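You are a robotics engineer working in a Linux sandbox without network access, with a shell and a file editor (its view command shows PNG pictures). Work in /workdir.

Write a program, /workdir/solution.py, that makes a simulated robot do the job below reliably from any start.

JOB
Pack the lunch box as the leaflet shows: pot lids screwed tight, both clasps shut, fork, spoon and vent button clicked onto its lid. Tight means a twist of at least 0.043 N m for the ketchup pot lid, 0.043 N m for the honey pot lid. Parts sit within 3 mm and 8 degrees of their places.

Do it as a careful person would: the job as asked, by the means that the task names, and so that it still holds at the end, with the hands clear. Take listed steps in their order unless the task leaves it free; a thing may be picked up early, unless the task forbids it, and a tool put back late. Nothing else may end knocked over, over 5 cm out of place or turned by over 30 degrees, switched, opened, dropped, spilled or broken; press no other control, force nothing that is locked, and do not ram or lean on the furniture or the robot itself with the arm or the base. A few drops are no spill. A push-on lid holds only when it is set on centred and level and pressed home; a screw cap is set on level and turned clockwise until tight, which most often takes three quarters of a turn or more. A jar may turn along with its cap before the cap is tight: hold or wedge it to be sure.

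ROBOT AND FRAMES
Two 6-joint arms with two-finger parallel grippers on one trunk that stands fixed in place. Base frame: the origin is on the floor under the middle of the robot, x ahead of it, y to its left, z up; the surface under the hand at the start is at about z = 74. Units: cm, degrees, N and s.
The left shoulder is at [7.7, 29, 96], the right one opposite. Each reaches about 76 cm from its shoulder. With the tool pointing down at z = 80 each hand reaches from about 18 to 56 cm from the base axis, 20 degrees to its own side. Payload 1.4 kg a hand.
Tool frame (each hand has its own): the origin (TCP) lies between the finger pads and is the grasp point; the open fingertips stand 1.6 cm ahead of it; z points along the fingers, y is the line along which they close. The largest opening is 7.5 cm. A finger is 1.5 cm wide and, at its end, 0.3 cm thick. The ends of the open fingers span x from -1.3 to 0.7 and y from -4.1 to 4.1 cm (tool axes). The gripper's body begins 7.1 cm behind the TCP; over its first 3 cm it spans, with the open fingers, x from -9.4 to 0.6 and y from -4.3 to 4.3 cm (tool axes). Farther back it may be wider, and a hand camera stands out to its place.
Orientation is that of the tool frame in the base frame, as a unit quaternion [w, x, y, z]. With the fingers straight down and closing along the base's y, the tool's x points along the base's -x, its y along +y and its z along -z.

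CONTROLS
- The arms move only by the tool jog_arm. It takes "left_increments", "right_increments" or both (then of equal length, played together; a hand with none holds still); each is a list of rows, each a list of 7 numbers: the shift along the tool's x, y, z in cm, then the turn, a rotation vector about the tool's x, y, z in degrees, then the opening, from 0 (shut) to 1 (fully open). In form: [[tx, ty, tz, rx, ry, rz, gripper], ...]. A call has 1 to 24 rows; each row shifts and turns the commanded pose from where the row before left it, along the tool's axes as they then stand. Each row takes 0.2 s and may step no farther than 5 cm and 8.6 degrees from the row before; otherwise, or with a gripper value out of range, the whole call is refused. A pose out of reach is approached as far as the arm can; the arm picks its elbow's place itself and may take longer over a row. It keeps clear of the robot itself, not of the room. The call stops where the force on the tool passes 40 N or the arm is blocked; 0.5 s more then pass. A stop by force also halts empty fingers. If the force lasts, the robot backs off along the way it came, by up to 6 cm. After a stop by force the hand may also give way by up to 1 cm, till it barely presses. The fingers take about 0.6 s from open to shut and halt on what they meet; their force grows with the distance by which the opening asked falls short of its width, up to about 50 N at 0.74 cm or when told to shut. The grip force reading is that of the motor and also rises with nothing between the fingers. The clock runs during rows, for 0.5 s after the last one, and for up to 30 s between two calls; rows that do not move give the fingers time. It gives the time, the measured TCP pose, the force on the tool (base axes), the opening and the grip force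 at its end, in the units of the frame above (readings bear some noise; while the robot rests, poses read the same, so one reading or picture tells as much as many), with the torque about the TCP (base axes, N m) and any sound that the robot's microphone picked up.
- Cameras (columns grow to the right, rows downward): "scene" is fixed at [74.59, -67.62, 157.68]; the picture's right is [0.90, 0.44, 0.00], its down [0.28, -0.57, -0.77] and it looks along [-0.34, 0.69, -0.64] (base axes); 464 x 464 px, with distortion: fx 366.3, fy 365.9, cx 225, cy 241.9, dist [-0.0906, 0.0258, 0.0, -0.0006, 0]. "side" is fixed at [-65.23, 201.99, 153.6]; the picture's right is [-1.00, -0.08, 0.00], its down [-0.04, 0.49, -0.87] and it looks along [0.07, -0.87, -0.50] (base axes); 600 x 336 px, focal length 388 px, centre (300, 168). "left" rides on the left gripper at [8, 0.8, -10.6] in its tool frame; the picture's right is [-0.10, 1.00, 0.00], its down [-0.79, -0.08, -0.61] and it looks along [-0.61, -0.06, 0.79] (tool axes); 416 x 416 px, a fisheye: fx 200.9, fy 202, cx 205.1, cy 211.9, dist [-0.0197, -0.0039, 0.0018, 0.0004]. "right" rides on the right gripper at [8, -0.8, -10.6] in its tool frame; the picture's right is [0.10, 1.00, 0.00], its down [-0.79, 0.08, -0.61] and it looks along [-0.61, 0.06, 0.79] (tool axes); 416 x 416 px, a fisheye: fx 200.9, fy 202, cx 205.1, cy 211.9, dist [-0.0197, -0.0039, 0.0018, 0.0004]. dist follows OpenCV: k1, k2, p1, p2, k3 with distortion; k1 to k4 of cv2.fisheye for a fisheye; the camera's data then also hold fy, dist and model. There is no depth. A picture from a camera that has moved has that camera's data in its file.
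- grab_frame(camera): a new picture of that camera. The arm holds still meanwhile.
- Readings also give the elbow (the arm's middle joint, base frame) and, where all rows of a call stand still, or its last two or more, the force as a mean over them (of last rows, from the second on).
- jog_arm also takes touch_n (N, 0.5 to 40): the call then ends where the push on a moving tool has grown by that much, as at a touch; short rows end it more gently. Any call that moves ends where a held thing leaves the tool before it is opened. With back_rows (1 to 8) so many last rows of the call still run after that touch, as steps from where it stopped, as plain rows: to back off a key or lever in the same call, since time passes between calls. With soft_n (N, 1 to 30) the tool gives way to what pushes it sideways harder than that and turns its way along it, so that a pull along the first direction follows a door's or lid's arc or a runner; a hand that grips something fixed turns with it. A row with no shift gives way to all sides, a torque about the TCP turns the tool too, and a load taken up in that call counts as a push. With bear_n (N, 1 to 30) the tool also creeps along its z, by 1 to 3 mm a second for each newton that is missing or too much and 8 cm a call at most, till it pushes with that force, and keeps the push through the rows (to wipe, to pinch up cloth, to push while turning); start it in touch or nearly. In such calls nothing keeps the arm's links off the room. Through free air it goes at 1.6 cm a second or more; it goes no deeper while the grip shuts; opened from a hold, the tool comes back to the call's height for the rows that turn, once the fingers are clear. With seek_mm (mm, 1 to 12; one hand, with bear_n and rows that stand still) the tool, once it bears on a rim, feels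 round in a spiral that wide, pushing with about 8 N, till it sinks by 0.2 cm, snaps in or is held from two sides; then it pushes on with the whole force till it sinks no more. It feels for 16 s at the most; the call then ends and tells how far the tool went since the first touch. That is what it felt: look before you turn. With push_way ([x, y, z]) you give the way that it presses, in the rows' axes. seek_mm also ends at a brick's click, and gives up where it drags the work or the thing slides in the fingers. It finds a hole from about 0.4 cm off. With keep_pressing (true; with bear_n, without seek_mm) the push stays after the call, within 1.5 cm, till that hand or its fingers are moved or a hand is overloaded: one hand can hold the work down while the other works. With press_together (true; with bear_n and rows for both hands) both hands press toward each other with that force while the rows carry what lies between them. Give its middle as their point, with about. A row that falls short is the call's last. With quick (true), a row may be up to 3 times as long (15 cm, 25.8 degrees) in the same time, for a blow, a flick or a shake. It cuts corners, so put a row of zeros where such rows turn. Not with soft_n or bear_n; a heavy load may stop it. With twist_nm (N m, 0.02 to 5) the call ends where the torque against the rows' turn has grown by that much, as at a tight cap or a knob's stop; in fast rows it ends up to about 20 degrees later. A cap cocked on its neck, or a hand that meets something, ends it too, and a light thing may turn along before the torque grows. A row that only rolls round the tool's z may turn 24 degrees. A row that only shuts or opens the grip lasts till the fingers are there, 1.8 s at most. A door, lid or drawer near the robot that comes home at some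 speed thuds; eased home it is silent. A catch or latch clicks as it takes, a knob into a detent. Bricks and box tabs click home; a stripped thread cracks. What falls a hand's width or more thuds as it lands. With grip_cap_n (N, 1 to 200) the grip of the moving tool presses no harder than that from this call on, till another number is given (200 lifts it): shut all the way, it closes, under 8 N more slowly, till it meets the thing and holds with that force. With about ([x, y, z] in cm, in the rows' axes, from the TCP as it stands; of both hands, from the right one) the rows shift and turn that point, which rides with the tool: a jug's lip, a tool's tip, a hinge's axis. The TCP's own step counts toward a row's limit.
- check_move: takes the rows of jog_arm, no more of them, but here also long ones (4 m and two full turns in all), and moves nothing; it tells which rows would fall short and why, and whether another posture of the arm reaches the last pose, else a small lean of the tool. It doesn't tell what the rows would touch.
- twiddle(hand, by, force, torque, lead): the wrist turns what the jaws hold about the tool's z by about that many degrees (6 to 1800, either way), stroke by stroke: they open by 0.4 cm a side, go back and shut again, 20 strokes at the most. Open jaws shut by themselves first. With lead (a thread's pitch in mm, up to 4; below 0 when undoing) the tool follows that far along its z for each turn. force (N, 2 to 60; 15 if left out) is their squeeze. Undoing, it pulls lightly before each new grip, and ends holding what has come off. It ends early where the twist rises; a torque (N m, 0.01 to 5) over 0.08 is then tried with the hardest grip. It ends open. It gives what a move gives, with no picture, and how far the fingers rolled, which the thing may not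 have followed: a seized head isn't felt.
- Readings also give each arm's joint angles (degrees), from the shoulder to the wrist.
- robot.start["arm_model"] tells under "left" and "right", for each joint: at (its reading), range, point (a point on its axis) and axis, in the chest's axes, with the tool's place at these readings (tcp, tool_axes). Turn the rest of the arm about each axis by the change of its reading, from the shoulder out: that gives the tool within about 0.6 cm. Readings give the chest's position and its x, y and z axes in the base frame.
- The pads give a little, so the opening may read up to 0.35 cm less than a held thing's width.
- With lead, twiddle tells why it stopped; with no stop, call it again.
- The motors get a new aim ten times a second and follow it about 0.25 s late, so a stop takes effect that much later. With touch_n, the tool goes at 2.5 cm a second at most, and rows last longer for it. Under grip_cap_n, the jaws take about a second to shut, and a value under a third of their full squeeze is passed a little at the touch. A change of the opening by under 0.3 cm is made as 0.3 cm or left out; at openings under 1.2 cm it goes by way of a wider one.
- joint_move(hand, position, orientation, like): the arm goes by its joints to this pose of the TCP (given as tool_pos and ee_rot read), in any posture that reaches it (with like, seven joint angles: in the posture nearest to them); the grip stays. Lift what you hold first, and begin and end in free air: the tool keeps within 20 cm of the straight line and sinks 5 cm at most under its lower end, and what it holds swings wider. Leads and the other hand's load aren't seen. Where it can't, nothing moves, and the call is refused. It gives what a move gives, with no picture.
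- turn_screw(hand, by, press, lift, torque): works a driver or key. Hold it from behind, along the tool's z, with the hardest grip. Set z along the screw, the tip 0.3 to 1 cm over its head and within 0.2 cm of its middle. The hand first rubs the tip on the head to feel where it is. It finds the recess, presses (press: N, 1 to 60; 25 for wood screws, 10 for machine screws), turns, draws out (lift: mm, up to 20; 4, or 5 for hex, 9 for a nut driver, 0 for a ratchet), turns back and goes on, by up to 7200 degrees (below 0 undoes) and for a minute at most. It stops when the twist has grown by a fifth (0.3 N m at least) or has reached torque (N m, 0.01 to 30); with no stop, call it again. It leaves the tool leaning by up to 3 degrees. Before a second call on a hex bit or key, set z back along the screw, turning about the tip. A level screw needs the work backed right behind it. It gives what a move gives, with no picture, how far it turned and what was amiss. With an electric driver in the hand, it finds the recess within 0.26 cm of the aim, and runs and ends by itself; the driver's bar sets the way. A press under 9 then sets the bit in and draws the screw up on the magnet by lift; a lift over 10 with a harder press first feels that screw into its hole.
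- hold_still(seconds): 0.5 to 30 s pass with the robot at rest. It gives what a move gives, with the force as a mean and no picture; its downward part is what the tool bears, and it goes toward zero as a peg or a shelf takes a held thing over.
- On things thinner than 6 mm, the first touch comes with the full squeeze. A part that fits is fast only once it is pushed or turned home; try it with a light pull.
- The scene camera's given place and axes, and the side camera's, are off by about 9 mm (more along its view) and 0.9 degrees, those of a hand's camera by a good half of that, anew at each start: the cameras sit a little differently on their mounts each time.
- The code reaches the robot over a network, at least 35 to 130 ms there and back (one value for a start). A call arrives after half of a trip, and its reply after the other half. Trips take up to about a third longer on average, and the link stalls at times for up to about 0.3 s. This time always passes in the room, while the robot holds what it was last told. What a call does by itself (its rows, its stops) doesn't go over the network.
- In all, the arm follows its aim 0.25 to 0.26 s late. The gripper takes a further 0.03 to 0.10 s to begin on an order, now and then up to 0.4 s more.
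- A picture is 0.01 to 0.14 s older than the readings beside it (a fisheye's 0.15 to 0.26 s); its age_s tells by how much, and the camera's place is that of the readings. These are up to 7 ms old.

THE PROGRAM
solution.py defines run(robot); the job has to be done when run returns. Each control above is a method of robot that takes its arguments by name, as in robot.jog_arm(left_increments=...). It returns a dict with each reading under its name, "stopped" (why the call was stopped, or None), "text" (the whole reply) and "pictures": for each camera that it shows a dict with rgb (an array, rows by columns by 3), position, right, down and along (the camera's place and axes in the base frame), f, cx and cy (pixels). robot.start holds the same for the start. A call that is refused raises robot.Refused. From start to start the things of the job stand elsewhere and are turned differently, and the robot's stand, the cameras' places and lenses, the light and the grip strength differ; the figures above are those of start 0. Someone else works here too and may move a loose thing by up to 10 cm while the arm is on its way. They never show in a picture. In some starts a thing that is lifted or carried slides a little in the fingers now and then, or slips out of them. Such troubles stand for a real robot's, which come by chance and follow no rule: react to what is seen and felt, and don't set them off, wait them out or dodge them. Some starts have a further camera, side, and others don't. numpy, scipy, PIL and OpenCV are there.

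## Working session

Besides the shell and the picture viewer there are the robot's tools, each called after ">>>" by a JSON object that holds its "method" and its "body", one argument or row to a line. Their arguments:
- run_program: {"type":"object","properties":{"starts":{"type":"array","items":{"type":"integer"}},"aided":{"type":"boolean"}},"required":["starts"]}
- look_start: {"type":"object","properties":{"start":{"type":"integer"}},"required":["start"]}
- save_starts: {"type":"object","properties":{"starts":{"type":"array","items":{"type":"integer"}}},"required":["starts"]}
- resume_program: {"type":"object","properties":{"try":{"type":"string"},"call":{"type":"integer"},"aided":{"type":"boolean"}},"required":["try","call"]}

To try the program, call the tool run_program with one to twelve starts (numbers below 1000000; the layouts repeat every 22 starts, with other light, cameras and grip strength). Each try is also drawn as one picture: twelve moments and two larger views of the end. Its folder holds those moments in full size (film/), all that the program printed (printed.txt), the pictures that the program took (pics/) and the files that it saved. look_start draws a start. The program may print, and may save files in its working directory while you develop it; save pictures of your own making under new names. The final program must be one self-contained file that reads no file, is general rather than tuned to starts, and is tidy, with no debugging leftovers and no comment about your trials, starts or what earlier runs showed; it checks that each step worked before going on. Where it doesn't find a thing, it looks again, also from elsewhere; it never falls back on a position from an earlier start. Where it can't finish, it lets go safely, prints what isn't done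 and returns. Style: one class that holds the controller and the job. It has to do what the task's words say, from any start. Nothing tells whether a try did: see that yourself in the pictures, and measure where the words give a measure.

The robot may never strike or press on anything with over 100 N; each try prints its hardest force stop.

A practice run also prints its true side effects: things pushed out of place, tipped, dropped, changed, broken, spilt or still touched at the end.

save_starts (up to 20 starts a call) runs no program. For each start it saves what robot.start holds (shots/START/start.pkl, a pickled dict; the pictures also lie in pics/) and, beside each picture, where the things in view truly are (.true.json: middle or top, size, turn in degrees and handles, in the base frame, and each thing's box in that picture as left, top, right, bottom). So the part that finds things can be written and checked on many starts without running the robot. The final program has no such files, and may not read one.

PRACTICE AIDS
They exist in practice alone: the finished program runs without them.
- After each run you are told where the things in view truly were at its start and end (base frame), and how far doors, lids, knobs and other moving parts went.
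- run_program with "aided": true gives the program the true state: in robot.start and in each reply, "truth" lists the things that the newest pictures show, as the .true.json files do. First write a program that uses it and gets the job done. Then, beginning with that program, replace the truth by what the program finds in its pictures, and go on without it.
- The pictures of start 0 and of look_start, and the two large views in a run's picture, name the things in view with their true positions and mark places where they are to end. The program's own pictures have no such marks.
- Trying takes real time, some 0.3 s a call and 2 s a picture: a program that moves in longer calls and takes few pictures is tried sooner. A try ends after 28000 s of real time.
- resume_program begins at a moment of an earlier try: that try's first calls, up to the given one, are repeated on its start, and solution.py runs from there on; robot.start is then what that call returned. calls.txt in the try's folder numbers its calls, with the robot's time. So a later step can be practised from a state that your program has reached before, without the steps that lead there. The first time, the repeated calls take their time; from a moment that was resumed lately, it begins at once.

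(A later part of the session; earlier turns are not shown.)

```bash
cd /workdir && sed -n 140,192p src/c_parts.py; cat src/e_see.py src/f_views.py src/g_survey.py src/h_find.py
```

```text
    "cheese": kind((3.4, 3.4, 2.0), 0, [disc("cream", 1.68, 2.0, 0.42, alike="yellow")], 3.35, 1.2, 3.5),
    "tomato": kind((3.0, 3.0, 2.8), 0, [TOMATO], 2.9, 1.2, 3.5),
    "honey pot": kind((4.1, 4.1, 3.4), 0, pot("amber", "yellow"), 4.05, 1.6, 15),
    "ketchup pot": kind((4.1, 4.1, 3.4), 0, pot("red"), 4.05, 1.6, 15),
    "honey pot lid": kind((4.3, 4.3, 1.2), 0, [disc("yellow", 2.14, 1.2, 0.08)], 4.3, 0.45, 20),
    "ketchup pot lid": kind((4.3, 4.3, 1.2), 0, [disc("red", 2.14, 1.2, 0.08)], 4.3, 0.45, 20),
    "box lid": kind((23.7, 15.2, 2.85), 360, LID_BODIES, 1.3, 1.45, 45, (0, -2, 2), LID_PRISMS),
    "vent button": kind((2.2, 2.2, 1.3), 0, BUTTON_BODIES, 2.1, 0.3, 30),
    "spoon": kind((11.4, 2.6, 1.1), 360, [block("purple", (7.35, 1.2, 1.12), 0.25, 0.25, -2.02 * X),
                                          disc("purple", 1.31, 0.28, 0.03, (3.64, 0, 0.03), stretch=1.56)],
                  1.2, 0.25, 35, (-2.05,)),
    "fork": kind((11.4, 2.1, 1.1), 360, [block("orange", (7.35, 1.22, 1.12), 0.25, 0.25, -2.02 * X),
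                                         *fork_head(1.45, 5.65, 1.04, 0.25, 0.03 * Z)], 1.2, 0.25, 35, (-2.05,))}


@lru_cache(maxsize=None)
def squashed(name):
    """The shapes that a kind may take between the fingers."""
    shares = {"bread": (1, 0.93, 0.86, 0.79), "cup": (1, 0.92, 0.84, 0.76, 0.68)}.get(name.split()[-1], ())
    return [[solid(body.points * (1, share, 1), body.colour) for body in KINDS[name].bodies]
            for share in shares] or [KINDS[name].bodies]


def step(name, at, way, turn=0, drop=0.0, care=1.0, on=None):
    """A step of the leaflet: a part's place in the box, the way it is put there, how far over the place
    the fingers have to let go, and the part that it is centred on."""
    return Record(name=name, place=pose(at, turn * Z), way=way, drop=drop, care=care, on=on)


LID_FOOT = 5.15
STEPS = [step("divider", (-3.9, 0, FLOOR), "slot", 90, care=2),
         step("divider", (3.9, 0, FLOOR), "slot", 90, care=2),
         step("ice pack", (-7.8, 0, FLOOR), "lay", 90, drop=0.5),
         step("bread", (-7.8, 0, FLOOR + 1.42), "lay", 90),
         step("bread", (-7.8, 0, FLOOR + 3.04), "lay", 90),
         step("purple cup", (0, -3.6, FLOOR), "lay"),
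         step("pink cup", (0, 3.6, FLOOR), "lay"),
         step("cheese", (0, -3.6, FLOOR + 0.4), "lay", drop=0.9, on="purple cup"),
         step("tomato", (0, 3.6, FLOOR + 0.4), "lay", drop=0.3, on="pink cup"),
         step("honey pot", (7.8, -3.6, FLOOR), "seat", care=1.5),
         step("ketchup pot", (7.8, 3.6, FLOOR), "seat", care=1.5),
         step("honey pot lid", (7.8, -3.6, FLOOR + 2.8), "screw", care=2, on="honey pot"),
         step("ketchup pot lid", (7.8, 3.6, FLOOR + 2.8), "screw", care=2, on="ketchup pot"),
         step("box lid", (0, 0, LID_FOOT), "cover", care=2),
         step("vent button", (-8.03, 0, LID_FOOT + LID_TOP), "click", care=2),
         step("spoon", (0.05, -4.425, LID_FOOT + LID_TOP), "click", care=2),
         step("fork", (0.05, 4.425, LID_FOOT + LID_TOP), "click", care=2)]
LID_ON = [block("green", (23.7, 15.2, 0.6), 1.0, at=(LID_FOOT + LID_TOP - 0.6) * Z)] \
    + [solid(body.points + LID_FOOT * Z, body.colour) for body in LID_BODIES[1:]]
TURN_STEP, HOVER = 15, 5.0
PARKING, HANDING_OVER, HOPELESS = 2.5, 3.5, 100  # what one more move, or a part left out, costs in planning


    # ------------------------------------------------------------ seeing

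    def look(self, arm):
        picture = self.robot.grab_frame(camera=arm.hand)["pictures"][arm.hand]
        view = make_view(picture, np.eye(4), arm.gains)
        view.held = arm.held and (arm.held.name, arm.held.in_hand)
        view.arm, view.q, view.way, view.width = arm, arm.q.copy(), arm.way.copy(), arm.width
        return self.placed(view)

    def placed(self, view):
        """Gives a view its camera's pose, by the present calibration."""
        view.tool = true_tool(view.arm.hand, view.q, view.way, self.errors(view.arm))
        view.T = view.tool @ view.arm.mount
        view.blockers = own_body(view)
        if view.held:
            view.blockers += [(body, view.tool @ view.held[1]) for body in KINDS[view.held[0]].bodies]
        return view

    def fit_mount(self, arm, views):
        """Finds how the camera sits on the hand from where it sees the fingers."""
        built = nominal_mount(arm.hand)
        lever = shifted_origin(-built[:3, 3])
        sights = [(Record(**{**vars(view), "T": built, "blockers": []}), gripper(round(view.width, 1)))
                  for view in views]
        found = fit(sights, np.eye(4), lever @ np.diag(MOUNT_SPREAD ** 2) @ lever.T, (16, 10, 6, 4, 3, 2, 2))
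        arm.mount = inv(found.T) @ built
        return found

    def box_doubt(self, view):
        """How the unknowns shift the box in a view, and how far off it may therefore be seen."""
        lever = shifted_origin(self.box.T[:3, 3] - view.tool[:3, 3])
        slope = np.zeros((6, len(self.doubt)))
        slope[:, view.arm.slots] = -lever @ error_slopes(view.arm.hand, view.q, view.way)
        slope[:, -6:] = np.eye(6)
        return slope, slope @ self.doubt @ slope.T + lever @ np.diag(POSE_NOISE ** 2) @ lever.T

    def learn(self, view, found):
        """Lets a fit of the box improve both the arm's calibration and the box's pose."""
        slope, spread = self.box_doubt(view)
        gain = self.doubt @ slope.T @ np.linalg.inv(spread)
        step = gain @ gap(found.T, self.box.T)
        self.doubt -= gain @ (spread - found.cov) @ gain.T
        self.state += step[:-6]
        self.box.T = nudged(self.box.T, step[-6:])
    def over(self, arm, point, turn=0.0, pitch=0.0):
        """Tool axes above a point, turned and pitched from the way the arm reaches out to it."""
        return tool_axes(np.degrees(np.arctan2(point[1] - 30 * SIDE[arm.hand], point[0] - 6)) + turn, pitch)

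    def within_reach(self, arm, T, elbow=26):
        """T, drawn back toward the shoulder as far as the arm needs."""
        inward = unit(np.r_[(6, 30 * SIDE[arm.hand]) - T[:2, 3], 0])
        for back in np.arange(0, 40, 1.0):
            q = self.joints(arm, moved(T, back * inward), 2)
            if q is not None and q[2] > elbow:
                return moved(T, back * inward)
        raise RuntimeError("a place is out of reach")

    def vantage(self, arm, point, distance, turn=0.0, pitch=10.0):
        """A tool pose from which the camera sees the point clear of the fingers."""
        axes = self.over(arm, point, turn, pitch)
        return self.within_reach(arm, pose(point - axes @ (CAMERA_AT + distance * unit(Z - 0.25 * X)), axes), 45)

    def home(self, arm):
        return pose((25, 38 * SIDE[arm.hand], 99), tool_axes(0, 0))

    def retire(self, arm):
        if not arm.home:
            self.travel(arm, self.home(arm))
            arm.home = True

    def use(self, arm):
        """Clears the table of the other arm."""
        self.retire(self.arms[arm is self.arms[0]])
        arm.home = False
    # ------------------------------------------------------------ the first survey

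    def balance(self, arm, views):
        """Takes the camera's colour cast out of its pictures, and finds its mount."""
        mean = np.mean([view.picture["rgb"][view.valid].mean(0) for view in views], 0)
        arm.gains = np.array([0.98, 1.0, 0.885]) * mean[1] / mean
        for view in views:
            vars(view).update(vars(make_view(view.picture, view.T, arm.gains)))
        self.fit_mount(arm, views)
        for view in views:
            self.placed(view)

    def spot_box(self, views):
        """The box's rough pose, up to a half turn; None if it does not show."""
        teal = mapper(views, MAT + 3)(lambda view: tint(view, "teal")) > 0.5
        patch = largest_patch(cv2.morphologyEx(np.uint8(teal), cv2.MORPH_OPEN, np.ones((9, 9))))
        return pose((*patch[0], MAT), patch[1] * Z) if patch and patch[2] > 18 and patch[3] > 10 else None

    def loosen_box(self, shift=3.0, turn=6.0):
        """Forgets exactly where the box stands."""
        self.doubt[-6:] = self.doubt[:, -6:] = 0
        self.doubt[-6:, -6:] = np.diag([shift, shift, 0.02, 0.05, 0.05, turn]) ** 2

    def sight_box(self, view):
        """Fits the box in a view and learns from it; gives its pose as seen from there, or None."""
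        spread = self.box_doubt(self.placed(view))[1]
        sights, start = [(view, self.box_bodies() + LID_ON * self.covered)], self.box.T
        unsure = np.sqrt(np.diag(spread)[:2])
        if norm(unsure) > 1.5:
            trials = [fit(sights, moved(start, (i * unsure[0], j * unsure[1], 0)), spread, (24, 16, 10, 6, 3), start)
                      for i in (-1, 0, 1) for j in (-1, 0, 1)]
            start = max(trials, key=lambda found: found.support * found.count).T
        reaches = (16, 12, 8, 6, 4, 3, 2, 2) if norm(unsure) > 0.5 else (5, 3, 2, 2)
        found = fit(sights, start, spread, reaches, self.box.T)
        view.support = found.support
        if found.support < (0.6 if norm(unsure) > 0.5 else 0.45) or found.count < 40:
            return None
        from_tool = inv(view.tool) @ found.T
        self.learn(view, found)
        return self.placed(view).tool @ from_tool

    def box_bodies(self):
        return [BOX_SHELL] + BOX_LUGS + clasp(1, self.clasps[1]) + clasp(-1, self.clasps[-1])

    def calibrate(self, views):
        """Learns the arms' errors from views of the box, the nearest first."""
        views = sorted(views, key=lambda view: norm(view.T[:3, 3] - self.box.T[:3, 3]))
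        for shift in (4.0, 1.0):
            self.doubt = np.diag(np.r_[ERRORS_SPREAD.ravel(), ERRORS_SPREAD.ravel(), np.ones(6)] ** 2)
            self.loosen_box(shift)
            missed = [view for view in views if self.sight_box(view) is None]
            missed = [view for view in missed if self.sight_box(view) is None]
        for view in views:
            self.placed(view)
        return len(missed) < len(views) / 3

    def overview(self, arm):
        """Pictures of the table from high over the arm's side of it."""
        side, views = SIDE[arm.hand], []
        for x, y, turn, pitch in ((34, 40, -10, 0), (51, 43, -15, 14), (54, 28, 0, 18), (47, 10, 0, 14), (35, 10, 10, 0)):
            place = (x, y * side, 97)
            self.glide(arm, self.within_reach(arm, pose(place, self.over(arm, place, turn * side, pitch)), 45))
            views.append(self.look(arm))
        return views

    def circle_box(self, arm):
        """Pictures of the box from postures as different as may be."""
        views = []
        for distance, turn, pitch in ((25, -45, 20), (21, 10, 24), (28, 60, 8), (23, -5, 2)):
            T = self.vantage(arm, self.box.T[:3, 3] + 3 * Z, distance, turn * SIDE[arm.hand], pitch)
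            self.glide(arm, self.within_reach(arm, moved(T, max(86 - T[2, 3], 0) * Z), 45))
            views.append(self.look(arm))
        return views

    def survey(self):
        """Calibrates both arms and finds the mat, the box and the parts."""
        self.send(*[self.route(arm, [self.home(arm)], 4.5) for arm in self.arms])
        views, spots = [], []
        for arm in self.arms[::-1]:
            wide = self.overview(arm)
            self.balance(arm, wide)
            self.box.T = self.spot_box(wide)
            if self.box.T is None:
                raise RuntimeError("the box is not to be seen")
            spots.append(self.box.T[:3, 3])
            views += wide + self.circle_box(arm)
            self.glide(arm, self.home(arm))
        self.box.T = pose(np.mean(spots, 0), self.box.T[:3, :3])
        self.calibrate(views)
        self.find_mat(views)
        if self.ring_end(views) < 0:
            self.box.T = self.box.T @ pose(turn=180 * Z)
        for view in views:
            view.blockers.append((BOX_SHELL, self.box.T))
        self.parts = self.search([step.name for step in STEPS], views, [self.box])
        first, second = self.named("divider")
        self.parts.append(Record(name="rack", packed=None, step=None,
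                                 T=pose((*(first.T + second.T)[:2, 3] / 2, MAT), heading(first.T) * Z)))

    def named(self, name):
        return [part for part in self.parts if part.name == name]
    # ------------------------------------------------------------ finding the parts

    def find_mat(self, views):
        def beige(view):
            red, green, blue = channels(view)
            warmth = (red - blue) / (green + 1)
            return np.where((np.abs(warmth - 0.08) < 0.24) & (red > 0.85 * green), ramp(warmth, 0.0, 0.15), 0.5)
        found = candidates("mat", mapper(views, MAT)(beige), np.arange(78, 102, 0.5), 1)
        if not found:
            raise RuntimeError("the mat is not to be seen")
        self.mat = found[0]

    def off_mat(self, points):
        return beside("mat", carry(inv(self.mat), points))

    def ring_end(self, views):
        """Above zero if the rings lie toward the box's x, below zero if they lie the other way."""
        angles = np.radians(np.arange(0, 360, 10))
        circle = np.c_[np.cos(angles), np.sin(angles), 0 * angles]
        total = 0.0
        for view in views:
            eye = view.T[:3, 3]
            walls = [(body, self.box.T) for body in BOX_WALLS] + view.blockers
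            for end in (1, -1):
                rings = carry(self.box.T, [np.concatenate([circle * radius + (7.8 * end, side, 0.6) for side in (3.6, -3.6)])
                                           for radius in np.arange(1.7, 2.9, 0.1)])
                pixels = project(view, rings)
                free = np.min([entry(body, T, eye, unit(rings[6] - eye)) for body, T in walls], 0) > norm(rings[6] - eye)
                shade = np.log(sample(channels(view)[1], pixels) + 5)
                ridge = np.minimum(np.abs(np.diff(shade, 2, 0)).sum(0), 0.6)[free & in_picture(view, pixels[6])]
                total += end * ridge.mean() if len(ridge) > 20 else 0
        return total

    def rests(self, name, T):
        """The poses in which a part may lie at T, flat or leaning on the mat's edge, and how unsure each is."""
        level = pose((*T[:2, 3], 0), heading(T) * Z)
        if name == "divider":
            return [(moved(level, (MAT + 0.5) * Z), np.array([1, 1, 0.15, 0.5, 0.5, 8]))]
        points, planes = carry(level, sole(name)), []
        outside = self.off_mat(points)
        rows = np.c_[np.ones(len(points)), (points - level[:3, 3])[:, :2]]
        for edge in (0, 0.8, -0.8):
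            ground = np.where(outside < edge, MAT, TABLE)
            plane = ground[0] * X if np.ptp(ground) == 0 else linprog(X, -rows, -ground, bounds=(None, None)).x
            if all(norm((plane - other) * (1, 8, 8)) > 0.5 for other in planes):
                planes.append(plane)
        return [(pose((*T[:2, 3], z), rot(np.degrees([dy, -dx, 0])) @ level[:3, :3]),
                 np.array([1, 1, 0.2, 5, 5, 8] if np.hypot(dx, dy) > 0.01 else [1, 1, 0.1, 0.5, 0.5, 8]))
                for z, dx, dy in planes if np.hypot(dx, dy) < 0.7] or [(moved(level, MAT * Z), np.array([1, 1, 0.4, 5, 5, 8]))]

    def fit_lying(self, name, T, views, reaches):
        """Fits a part that lies near T, in whichever way of resting suits the pictures best."""
        sights = [(view, KINDS[name].bodies) for view in views]
        prior, spread = self.rests(name, T)[0]
        T = fit(sights, T, spread + (0, 0, 0.1, 0, 0, 0), reaches, prior).T
        found = max((fit(sights, prior, spread, (5, 3, 2, 2), bloom=BLOOM) for prior, spread in self.rests(name, T)), key=rating)
        found.T[2, 3] += max(TABLE - carry(found.T, sole(name))[:, 2].min(), 0)
        return found

    def showing(self, views, point, count):
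        """The nearest views in which nothing known hides the point."""
        def shows(view):
            way = point - view.T[:3, 3]
            return in_picture(view, project(view, point[None]))[0] and all(
                entry(body, T, view.T[:3, 3], unit(way)[None])[0] > norm(way) for body, T in view.blockers)
        return sorted(filter(shows, views), key=lambda view: norm(point - view.T[:3, 3]))[:count]

    def examine(self, name, T, views):
        """Fits a kind near T in several views, and rates how much it looks the part."""
        bodies = KINDS[name].bodies
        views = self.showing(views, carry(T, KINDS[name].size[2] * 0.7 * Z), 7)
        if len(views) < 2:
            return Record(name=name, T=T, rating=0.0, packed=None, step=None)
        T = self.fit_lying(name, T, views, (10, 7, 5, 3)).T
        ratings = [rating(fit([(view, bodies)], T, (0.12, 0.12, 0.05, 0.5, 0.5, 0.5), (3, 2))) for view in views]
        afloat = max(min(abs(T[2, 3] - prior[2, 3]) for prior, _ in self.rests(name, T)) - 0.2, 0)
        return Record(name=name, T=T, rating=np.mean(ratings) / (1 + (afloat / 0.7) ** 2), packed=None, step=None)

    def search(self, names, views, taken=()):
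        """Finds one part for each name, apart from the places that are taken; the missing are left out."""
        level, found = None, []
        for name in sorted(set(names), key=lambda name: KINDS[name].size[2]):
            part = KINDS[name]
            if level != round(0.7 * part.size[2]):
                level = round(0.7 * part.size[2])
                average = mapper(views, MAT + level)
            votes = average(lambda view: tint(view, part.colour))
            angles = range(0, 180 if part.period else 1, 5)
            for T in candidates(name, votes, angles, 1 + 3 * names.count(name)):
                if self.off_mat(T[:3, 3]) < 16 and not any(overlaps(other, name, T) for other in taken):
                    found += [self.examine(name, self.rests(name, T)[0][0] @ pose(turn=turn * Z), views)
                              for turn in ((0, 180) if part.period == 360 else (0,))]
        self.found = found
        spots = []
        for part in sorted(found, key=lambda part: -part.rating):
            spot = next((spot for spot in spots if overlaps(next(iter(spot.values())), part.name, part.T)), None)
            if spot is None:
                spots.append({part.name: part})
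            else:
                spot.setdefault(part.name, part)
        ratings = np.array([[spot[name].rating if name in spot else 0 for spot in spots] for name in names])
        return [spots[k][names[i]] for i, k in zip(*linear_sum_assignment(-ratings)) if ratings[i, k] > 0.25]
```

```bash
cd /workdir && cat src/i_plan.py src/j_handle.py
```

```text
    # ------------------------------------------------------------ planning

    def where(self, part):
        return part.T if part.packed is None else self.box.T @ part.packed

    def things(self, *but):
        """The names and poses of all known things, but for the given ones."""
        return [(part.name, self.where(part)) for part in (self.box, *self.parts)
                if not any(part is other for other in but)]

    def room(self, name, T, things):
        """For each hold of a part at T, how far the hand stays beside all that is as high as it is."""
        points = carry(T, holds(name).points)
        ahead, across, height = points[..., 0], np.abs(points[..., 1]), points[..., 2]
        robot = (ahead < 17.3) & (across < 42) & (height < 85) | (np.hypot(ahead - 6, across - 30) < 7)
        room = np.where(robot, -1.0, 1.5)
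        low = height < MAT + 8.2
        points, least = points[low], room[low]
        depth = np.where(self.off_mat(points) < 0.2, MAT, TABLE) - points[:, 2]
        least[depth > -0.05] = 0.15
        least[(depth > 0.6) | (points[:, 2] < TABLE)] = -1
        for other, place in things:
            if beside(other, carry(inv(place), T[:3, 3])) < 14 + KINDS[name].size[0] / 3:
                local = carry(inv(place), points)
                for item in KINDS[other].prisms:
                    under = local[:, 2] < item.size[2] + 0.1
                    away = rounded_distance(local[under] - item.at, item.size, item.corner)
                    least[under] = np.minimum(least[under], np.abs(away) - item.wall / 2 if item.wall else away)
        room[low] = least
        return room.min(-1)

    def effort(self, name, poses, room=1.5, grips=slice(None)):
        """How awkward each hold of a part at one or many poses is for each arm; infinite if it cannot be.

        The axes of the result are those of the poses, then arm, grip and turn.
        """
        tools, costs = poses[..., None, None, :, :] @ holds(name).tools[grips], []
        for arm in self.arms:
            low, high = (rough_joints(arm.hand, tools + np.outer((0, 0, lift, 0), (0, 0, 0, 1)), self.errors(arm))
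                         for lift in (0, HOVER))
            cost = (np.maximum(62 - high[..., 2], 0) / 20) ** 2 + (np.maximum(np.abs(low[..., 5]) - 70, 0) / 40) ** 2 \
                + (low[..., 5] / 200) ** 2 + 0.25 / (np.maximum(room, 0) + 0.05) - 0.16 + holds(name).costs[grips, None] / 2
            costs.append(np.where(allowed(low, 4) & allowed(high, 4) & (np.asarray(room) > 0.1), cost, np.inf))
        return np.stack(costs, -3)

    def seating(self, step, boxes, room):
        """The effort of putting a step's part in its place, for one or many poses of the box."""
        square = holds(step.name).square
        effort = np.full((*boxes.shape[:-2], 2, *room.shape), np.inf)
        effort[..., square, :] = step.care * self.effort(step.name, boxes @ moved(step.place, step.drop * Z),
                                                         room[square], square)
        if step.way == "screw":  # the hand needs play to turn it clockwise
            return np.max([np.roll(effort, k, -1) for k in range(4)], 0)
        return effort

    def seat_room(self, step):
        packed = [(other.name, self.box.T @ other.place) for other in STEPS[:[id(s) for s in STEPS].index(id(step))]
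                  if not (step.way == "screw" and other.name == step.on)]
        return self.room(step.name, self.box.T @ moved(step.place, step.drop * Z), [("box", self.box.T)] + packed)

    def plan(self, part, putting):
        """The easiest way for one arm to take a part and put it down, given the effort of the latter."""
        room = self.room(part.name, self.where(part), self.things(part))
        taking = self.effort(part.name, self.where(part), room)
        costs = taking.min(-1) + putting.min(-1)
        arm, grip = np.unravel_index(np.argmin(costs), costs.shape)
        take, put = np.argmin(taking[arm, grip]), np.argmin(putting[arm, grip])
        return Record(cost=costs[arm, grip], arm=self.arms[arm], side=arm, grip=grip, take=take, put=put, room=room[grip, take])

    def spot(self, part, step, box, keep_clear=(), patience=np.inf):
        """A free place on the mat where a part can be set down and from which it can go into the box.

        The latter counts for no more than `patience`.
        """
        name, kind = part.name, KINDS[part.name]
        things = self.things(part) + list(keep_clear)
        taking = self.effort(name, self.where(part), self.room(name, self.where(part), self.things(part))).min(-1)
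        seating = self.seating(step, box, self.seat_room(step)).min(-1)
        poses = np.array([pose(turn=turn * Z) for turn in range(0, kind.period or 1, 30)])
        places = np.array([pose((x, y, 0)) for x in np.arange(-35, 36, 1.25) for y in np.arange(-15, 16, 1.25)])
        poses = (self.mat @ places[:, None] @ poses).reshape(-1, 4, 4)
        base = footprint(name) * (0.65 if kind.size[0] > 11 else 1)
        poses = poses[self.off_mat(carry_all(poses, base)).max(-1) < -0.8 - min(kind.corner, 1.5)]
        space = np.minimum(spacing(name, poses, things), 4)
        poses, crowding = poses[space > 0.9], 3 / space[space > 0.9] ** 2
        best = Record(cost=np.inf)
        if not len(poses):
            return best

        def cost(effort, grips=slice(None)):
            there, onward = ((end[:, grips] + effort.min(-1)).min((-2, -1)) for end in (taking, seating))
            return there + np.minimum(onward, patience)
        few = np.unique([np.argsort(end)[:, :4] for end in (taking, seating)])
        costs = crowding + np.concatenate([cost(self.effort(name, batch, grips=few), few)
                                           for batch in np.array_split(poses, len(poses) // 200 + 1)])
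        for k in np.argsort(costs)[:25]:
            if costs[k] < best.cost - 0.2:
                effort = self.effort(name, poses[k], self.room(name, poses[k], things))
                if cost(effort) + crowding[k] < best.cost:
                    best = Record(cost=cost(effort) + crowding[k], T=poses[k], effort=effort)
        return best

    def choose(self, step):
        """The part for a step, the place it has to go by if one hand cannot do it all, and the effort."""
        seating = self.seating(step, self.box.T, self.seat_room(step))
        part = min((part for part in self.named(step.name) if part.step is None or part.step is step),
                   key=lambda part: (part.step is None, self.plan(part, seating).cost))
        cost = self.plan(part, seating).cost
        if cost > 2 * seating.min() + 3:
            spot = self.spot(part, step, self.box.T)
            if spot.cost + 2 < cost:
                return part, spot, spot.cost + HANDING_OVER
        return part, None, cost

    def parking(self, goal):
        """Yields each part that is in the box's way, the long ones first, with a place for it."""
        for part in sorted(self.parts, key=lambda part: -KINDS[part.name].size[0]):
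            if self.in_the_way(part, goal[None])[0]:
                step = next(step for step in STEPS if step.name == part.name)
                yield part, self.spot(part, step, goal, self.sweep(goal), 8)

    def rehearse(self, goal):
        """The effort of the whole job with the box at this place, by going through it in thought."""
        box, parts = self.box, self.parts
        self.box, self.parts = Record(**vars(box)), [Record(**vars(part)) for part in parts]
        total = 0.0
        for part, spot in self.parking(goal):
            total += min(spot.cost, HOPELESS) + PARKING
            part.T = getattr(spot, "T", part.T)
        self.box.T = goal
        for step in STEPS:
            part, _, cost = self.choose(step)
            total += min(cost, HOPELESS)
            part.step, part.packed = step, step.place
        self.box, self.parts = box, parts
        return total

    def sweep(self, goal):
        return [("box", between(self.box.T, goal, part)) for part in np.linspace(0, 1, 6)]

    def in_the_way(self, part, goals):
        """Whether a part is in the box's way to each of the goals."""
        shares = np.linspace(0, 1, 5)[:, None, None, None]
        poses = shares * goals + (1 - shares) * self.box.T
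        space = spacing("box", poses, [(part.name, part.T)])
        return (space.min(0) < np.minimum(space[0] - 0.3, 1.0)) | (space[-1] < np.minimum(space[0] - 0.3, 1.8))

    def workplace(self):
        """Where the box is best packed: in easy reach, with few parts to be moved aside or handed over."""
        square = 90 * np.sign(heading(self.box.T))
        goals = np.array([pose((x, y, MAT), (square + turn) * Z) for x in np.arange(40, 53, 1.5)
                          for y in np.arange(-12, 13, 2) for turn in (-24, -12, 0, 12, 24)])
        goals = goals[self.off_mat(carry_all(goals, footprint("box") * (0.8, 1, 1))).max(-1) < -1.2]
        for part in self.named("rack") + self.named("divider"):
            goals = goals[~self.in_the_way(part, goals)]
        goals = np.concatenate([goals, [self.box.T]])
        costs = sum(PARKING * (3 if part.name == "box lid" else 1) * self.in_the_way(part, goals) for part in self.parts)
        taking = self.effort("box", self.box.T, self.room("box", self.box.T, self.things(self.box))).min(-1)
        costs = costs + np.r_[(taking + self.effort("box", goals[:-1]).min(-1)).min((1, 2)) / 2 + PARKING, 0]
        waiting = list(self.parts)
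        for step in STEPS:
            part = waiting.pop([part.name for part in waiting].index(step.name))
            taking = self.effort(part.name, part.T, self.room(part.name, part.T, self.things(part))).min(-1)
            room = self.seat_room(step)
            seating = np.concatenate([self.seating(step, batch, room).min(-1) for batch in np.array_split(goals, 6)])
            handed = min(taking.min(), 20) + seating.min((1, 2)) + HANDING_OVER * (3 if part.name == "box lid" else 1)
            costs = costs + np.minimum(np.minimum((taking + seating).min((1, 2)), handed), HOPELESS)
        trials = []
        while len(trials) < 10 and costs.min() < min([np.inf] + [total - 12 for total, _ in trials]):
            goal = goals[np.argmin(costs)]
            trials.append((self.rehearse(goal), goal))
            self.note("workplace", goal[:2, 3], heading(goal), costs.min(), trials[-1][0])
            costs[norm((goals - goal)[:, :2, 3]) + 14 * norm((goals - goal)[:, :2, 0]) < 4] = np.inf
        return min(trials, key=lambda trial: trial[0])[1]
    # ------------------------------------------------------------ handling the parts

    def among(self, view, part):
        """The view with all that may hide the part as its blockers."""
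        near = self.where(part)[:3, 3] if part is not view.arm.held else view.tool[:3, 3]
        blockers = own_body(view)
        for name, T in self.things(part, view.arm.held):
            away = beside(name, carry(inv(T), near))
            if name == "box":
                blockers += [(body, T) for body in BOX_WALLS + self.box_bodies()[1:]]
            elif away < 12 and not (name.endswith("cup") and away < 0):
                blockers += [(body, T) for body in KINDS[name].bodies]
        return Record(**{**vars(view), "blockers": blockers})

    def lowest(self, arm, T):
        points = gripper_points(0.0)
        if arm.held:
            points = np.concatenate([points, carry(arm.held.in_hand, sole(arm.held.name))])
        return carry(T, points)[:, 2].min()

    def travel(self, arm, T):
        """Takes the tool to T, no higher than it must to clear what lies on the way."""
        here = self.tool(arm)
        way = np.linspace(here[:3, 3], T[:3, 3], 16)
        width = 7 + (KINDS[arm.held.name].size[0] / 2 if arm.held else 0)
        top = max([MAT] + [place[2, 3] + KINDS[name].size[2] for name, place in self.things(arm.held)
                           if beside(name, carry(inv(place), way)).min() < width])
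        rises = [top + 2.0 - self.lowest(arm, end) for end in (here, T)]
        poses = [self.within_reach(arm, moved(end, rise * Z)) for end, rise in zip((here, T), rises) if rise > 0.4]
        self.glide(arm, *poses, self.within_reach(arm, T), pace=3.0 if arm.held else 4.5)

    def look_from(self, arm, T):
        """A picture from pose T, or from as much farther ahead as the camera needs to see past the robot's body."""
        T = moved(T, max(ROBOT_FRONT - carry(T, CAMERA_AT)[0], 0) * X)
        if norm(gap(T, self.tool(arm))) > 0.5:
            self.travel(arm, T)
        return self.look(arm)

    def locate(self, part, view):
        """Finds a lying part anew from close by."""
        if part.packed is not None:
            return self.inspect(part, view)
        if spacing(part.name, part.T, [("box", self.box.T)]) < 8:
            self.sight_box(view)
        views = [self.among(view, part)]
        found = self.fit_lying(part.name, part.T, views, (16, 12, 8, 5, 3))
        if found.support < 0.8:
            found = max([found] + [self.fit_lying(part.name, moved(part.T, rot(angle * Z) @ X), views, (10, 7, 5, 3))
                                   for angle in range(0, 360, 60)], key=rating)
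        self.note("locate", part.name, gap(found.T, part.T), lean(found.T), found.support, found.miss, view=view, part=(part.name, found.T))
        if found.support < 0.5:
            raise LookupError(f"the {part.name} is not where it was")
        part.T = found.T

    def inspect(self, part, view):
        """Finds anew how a part lies in or on the box."""
        box = self.seen_box(view)
        found = fit([(self.among(view, part), KINDS[part.name].bodies)], box @ part.packed,
                    (0.5, 0.5, 0.06, 0.5, 0.5, 5), (8, 5, 3, 2, 2), bloom=BLOOM)
        self.note("inspect", part.name, gap(inv(box) @ found.T, part.packed), found.support, found.miss, view=view, part=(part.name, found.T))
        if found.support < 0.35:
            raise LookupError(f"the {part.name} is not where it was")
        part.packed = inv(box) @ found.T

    def seen_box(self, view):
        box = self.sight_box(view)
        if box is None:
            self.loosen_box(1.2, 4)
            box = self.sight_box(view)
        if box is None:
            self.note("nobox", view.support, view=view)
            raise LookupError("the box is not where it was")
        return box

    def measure(self, arm, view, slide, twist=1.5):
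        """Finds how the held part sits in the fingers: about as it did, or else where it has slid to."""
        part, view = arm.held, self.among(view, arm.held)
        axes, before = np.kron(np.eye(2), view.tool[:3, :3]), view.tool @ arm.held.in_hand
        sway = slide * (40 if KINDS[part.name].period else 8)
        spread = axes @ np.diag(np.square([slide, 0.05 * twist, slide, twist, sway, twist])) @ axes.T

        def best(spread, reaches):
            return max((fit([(view, bodies)], before, spread, reaches, bloom=BLOOM) for bodies in squashed(part.name)),
                       key=rating)
        found = best(spread, (16, 12, 8, 5, 3, 2, 2) if twist > 2 else (8, 5, 3, 2, 2))
        if norm(gap(found.T, before)[:3]) > 0.2 + slide or found.support < 0.45:
            slid = best(spread + np.diag(np.square([0.1, 0.1, 0.6, 3, 3, 1])), (16, 12, 8, 5, 3, 2, 2))
            self.note("slid?", gap(inv(view.tool) @ slid.T, part.in_hand), rating(slid), rating(found))
            found = slid if rating(slid) > rating(found) - 0.03 else found
        self.note("measure", part.name, gap(inv(view.tool) @ found.T, part.in_hand), found.support, found.miss,
                  view=view, part=(part.name, found.T))
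        part.in_hand = inv(view.tool) @ found.T

    def pick(self, part, putting):
        """Takes a part in the way that best suits where it is to go; gives the plan."""
        kind, ways = KINDS[part.name], holds(part.name)
        for _ in range(4):
            plan = self.plan(part, putting)
            if plan.cost == np.inf:
                raise LookupError(f"the {part.name} is out of reach")
            arm, before = plan.arm, self.where(part)
            self.note("PLAN", part.name, arm.hand, plan.cost, 180 - lean(ways.grips[plan.grip]), plan.room)
            self.use(arm)
            arm.opening = min(ways.spans[plan.grip] + 0.2 + 1.1 * plan.room, WIDEST)
            view = self.look_from(arm, moved(before @ ways.tools[plan.grip, plan.take], HOVER * Z))
            if part is self.box:
                self.seen_box(view)
            else:
                self.locate(part, view)
            T = self.where(part)
            room = self.room(part.name, T, self.things(part))
            if norm(T[:3, 3] - before[:3, 3]) < 2 and room[plan.grip, plan.take] > 0.5 * plan.room \
                    and self.effort(part.name, T, room)[plan.side, plan.grip, plan.take] < np.inf:
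                break
        T, grip = T @ ways.turns[plan.take], ways.grips[plan.grip]
        goal = T @ grip
        above = moved(goal, max(kind.size[2] - kind.tips + 0.7, 2) * Z)
        across = [moved(goal, HOVER * Z)] if norm(gap(goal, self.tool(arm))[:2]) > 2 else []
        self.poise(arm, goal, TIP * Z, 0.15, 0.35, by=across + [above])
        self.sink(arm, moved(goal, 0.05 * Z), TIP * Z)
        self.note("down", gap(self.tool(arm), goal))
        self.grip(arm, 0.25 if part.name.endswith("cup") else 0, kind.squeeze, rest=4)
        self.note("picked", gap(self.tool(arm), goal), arm.width, self.reply[arm.hand + "_grasp_force"])
        span = ways.spans[plan.grip]
        if not kind.width - 0.7 < arm.width < span + 0.7:
            raise LookupError(f"the fingers missed the {part.name}")
        part.in_hand = nudged(inv(grip), gap(inv(self.tool(arm)) @ T, inv(grip)) * (1, 0, 1, 0, 1, 0))
        if ways.skews[plan.grip]:  # the fingers turn it toward square as they close
            turn = ways.skews[plan.grip] * (1 - ramp(arm.width, kind.width, span))
            pivot = pose(carry(grip, TIP * Z))
            part.in_hand = part.in_hand @ pivot @ pose(turn=turn * Z) @ inv(pivot)
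        part.T, part.packed, arm.held = T, None, part
        return plan

    def lift(self, arm, height=4.0):
        self.go(arm, self.within_reach(arm, moved(self.tool(arm), height * Z)), pace=1.8, rest=0)

    def sighted(self, arm, place, slide):
        """The tool pose that brings the held part to a place in the box, by a new picture of both."""
        view = self.look(arm)
        self.seen = self.seen_box(view)
        self.measure(arm, view, slide)
        return self.seen @ place @ inv(arm.held.in_hand)

    def astray(self, arm, place):
        """How far the held part is from a place in the box."""
        return gap(inv(self.seen) @ self.tool(arm) @ arm.held.in_hand, place)

    def push(self, arm, forces, point, q=None):
        """Pushes down with these forces in turn, one to a row."""
        q = arm.q.copy() if q is None else q
        return self.send((arm, [self.bearing(arm, q, -force * Z, point) for force in forces]), rest=0)

    def release(self, arm, room):
        """Opens the fingers as far as there is room."""
        part = arm.held
        part.T, arm.held = self.tool(arm) @ part.in_hand, None
        self.grip(arm, max(KINDS[part.name].width + 0.25 + min(room, 1.0), 1.25))

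    def rise(self, arm, height):
        """Draws the fingers out along their length, and then up until their tips are at a height."""
        out = self.within_reach(arm, self.tool(arm) @ pose(-1.8 * Z))
        self.go(arm, out, self.within_reach(arm, moved(out, max(height - self.lowest(arm, out), 0.5) * Z)), pace=1.5)

    def set_aside(self, part, spot):
        plan = self.pick(part, spot.effort)
        arm, T = plan.arm, spot.T @ holds(part.name).turns[plan.put]
        self.lift(arm)
        self.travel(arm, moved(T @ inv(part.in_hand), 2.5 * Z))
        self.measure(arm, self.look(arm), 0.15, 1.5 if holds(part.name).square[plan.grip] else 6)
        goal = T @ inv(part.in_hand)
        self.poise(arm, goal, part.in_hand[:3, 3], 0.3, 0.3)
        self.sink(arm, moved(goal, -0.1 * Z), part.in_hand[:3, 3])
        self.release(arm, 1.0)
        self.rise(arm, MAT + 5)
        self.locate(part, self.look_from(arm, self.tool(arm)))
```

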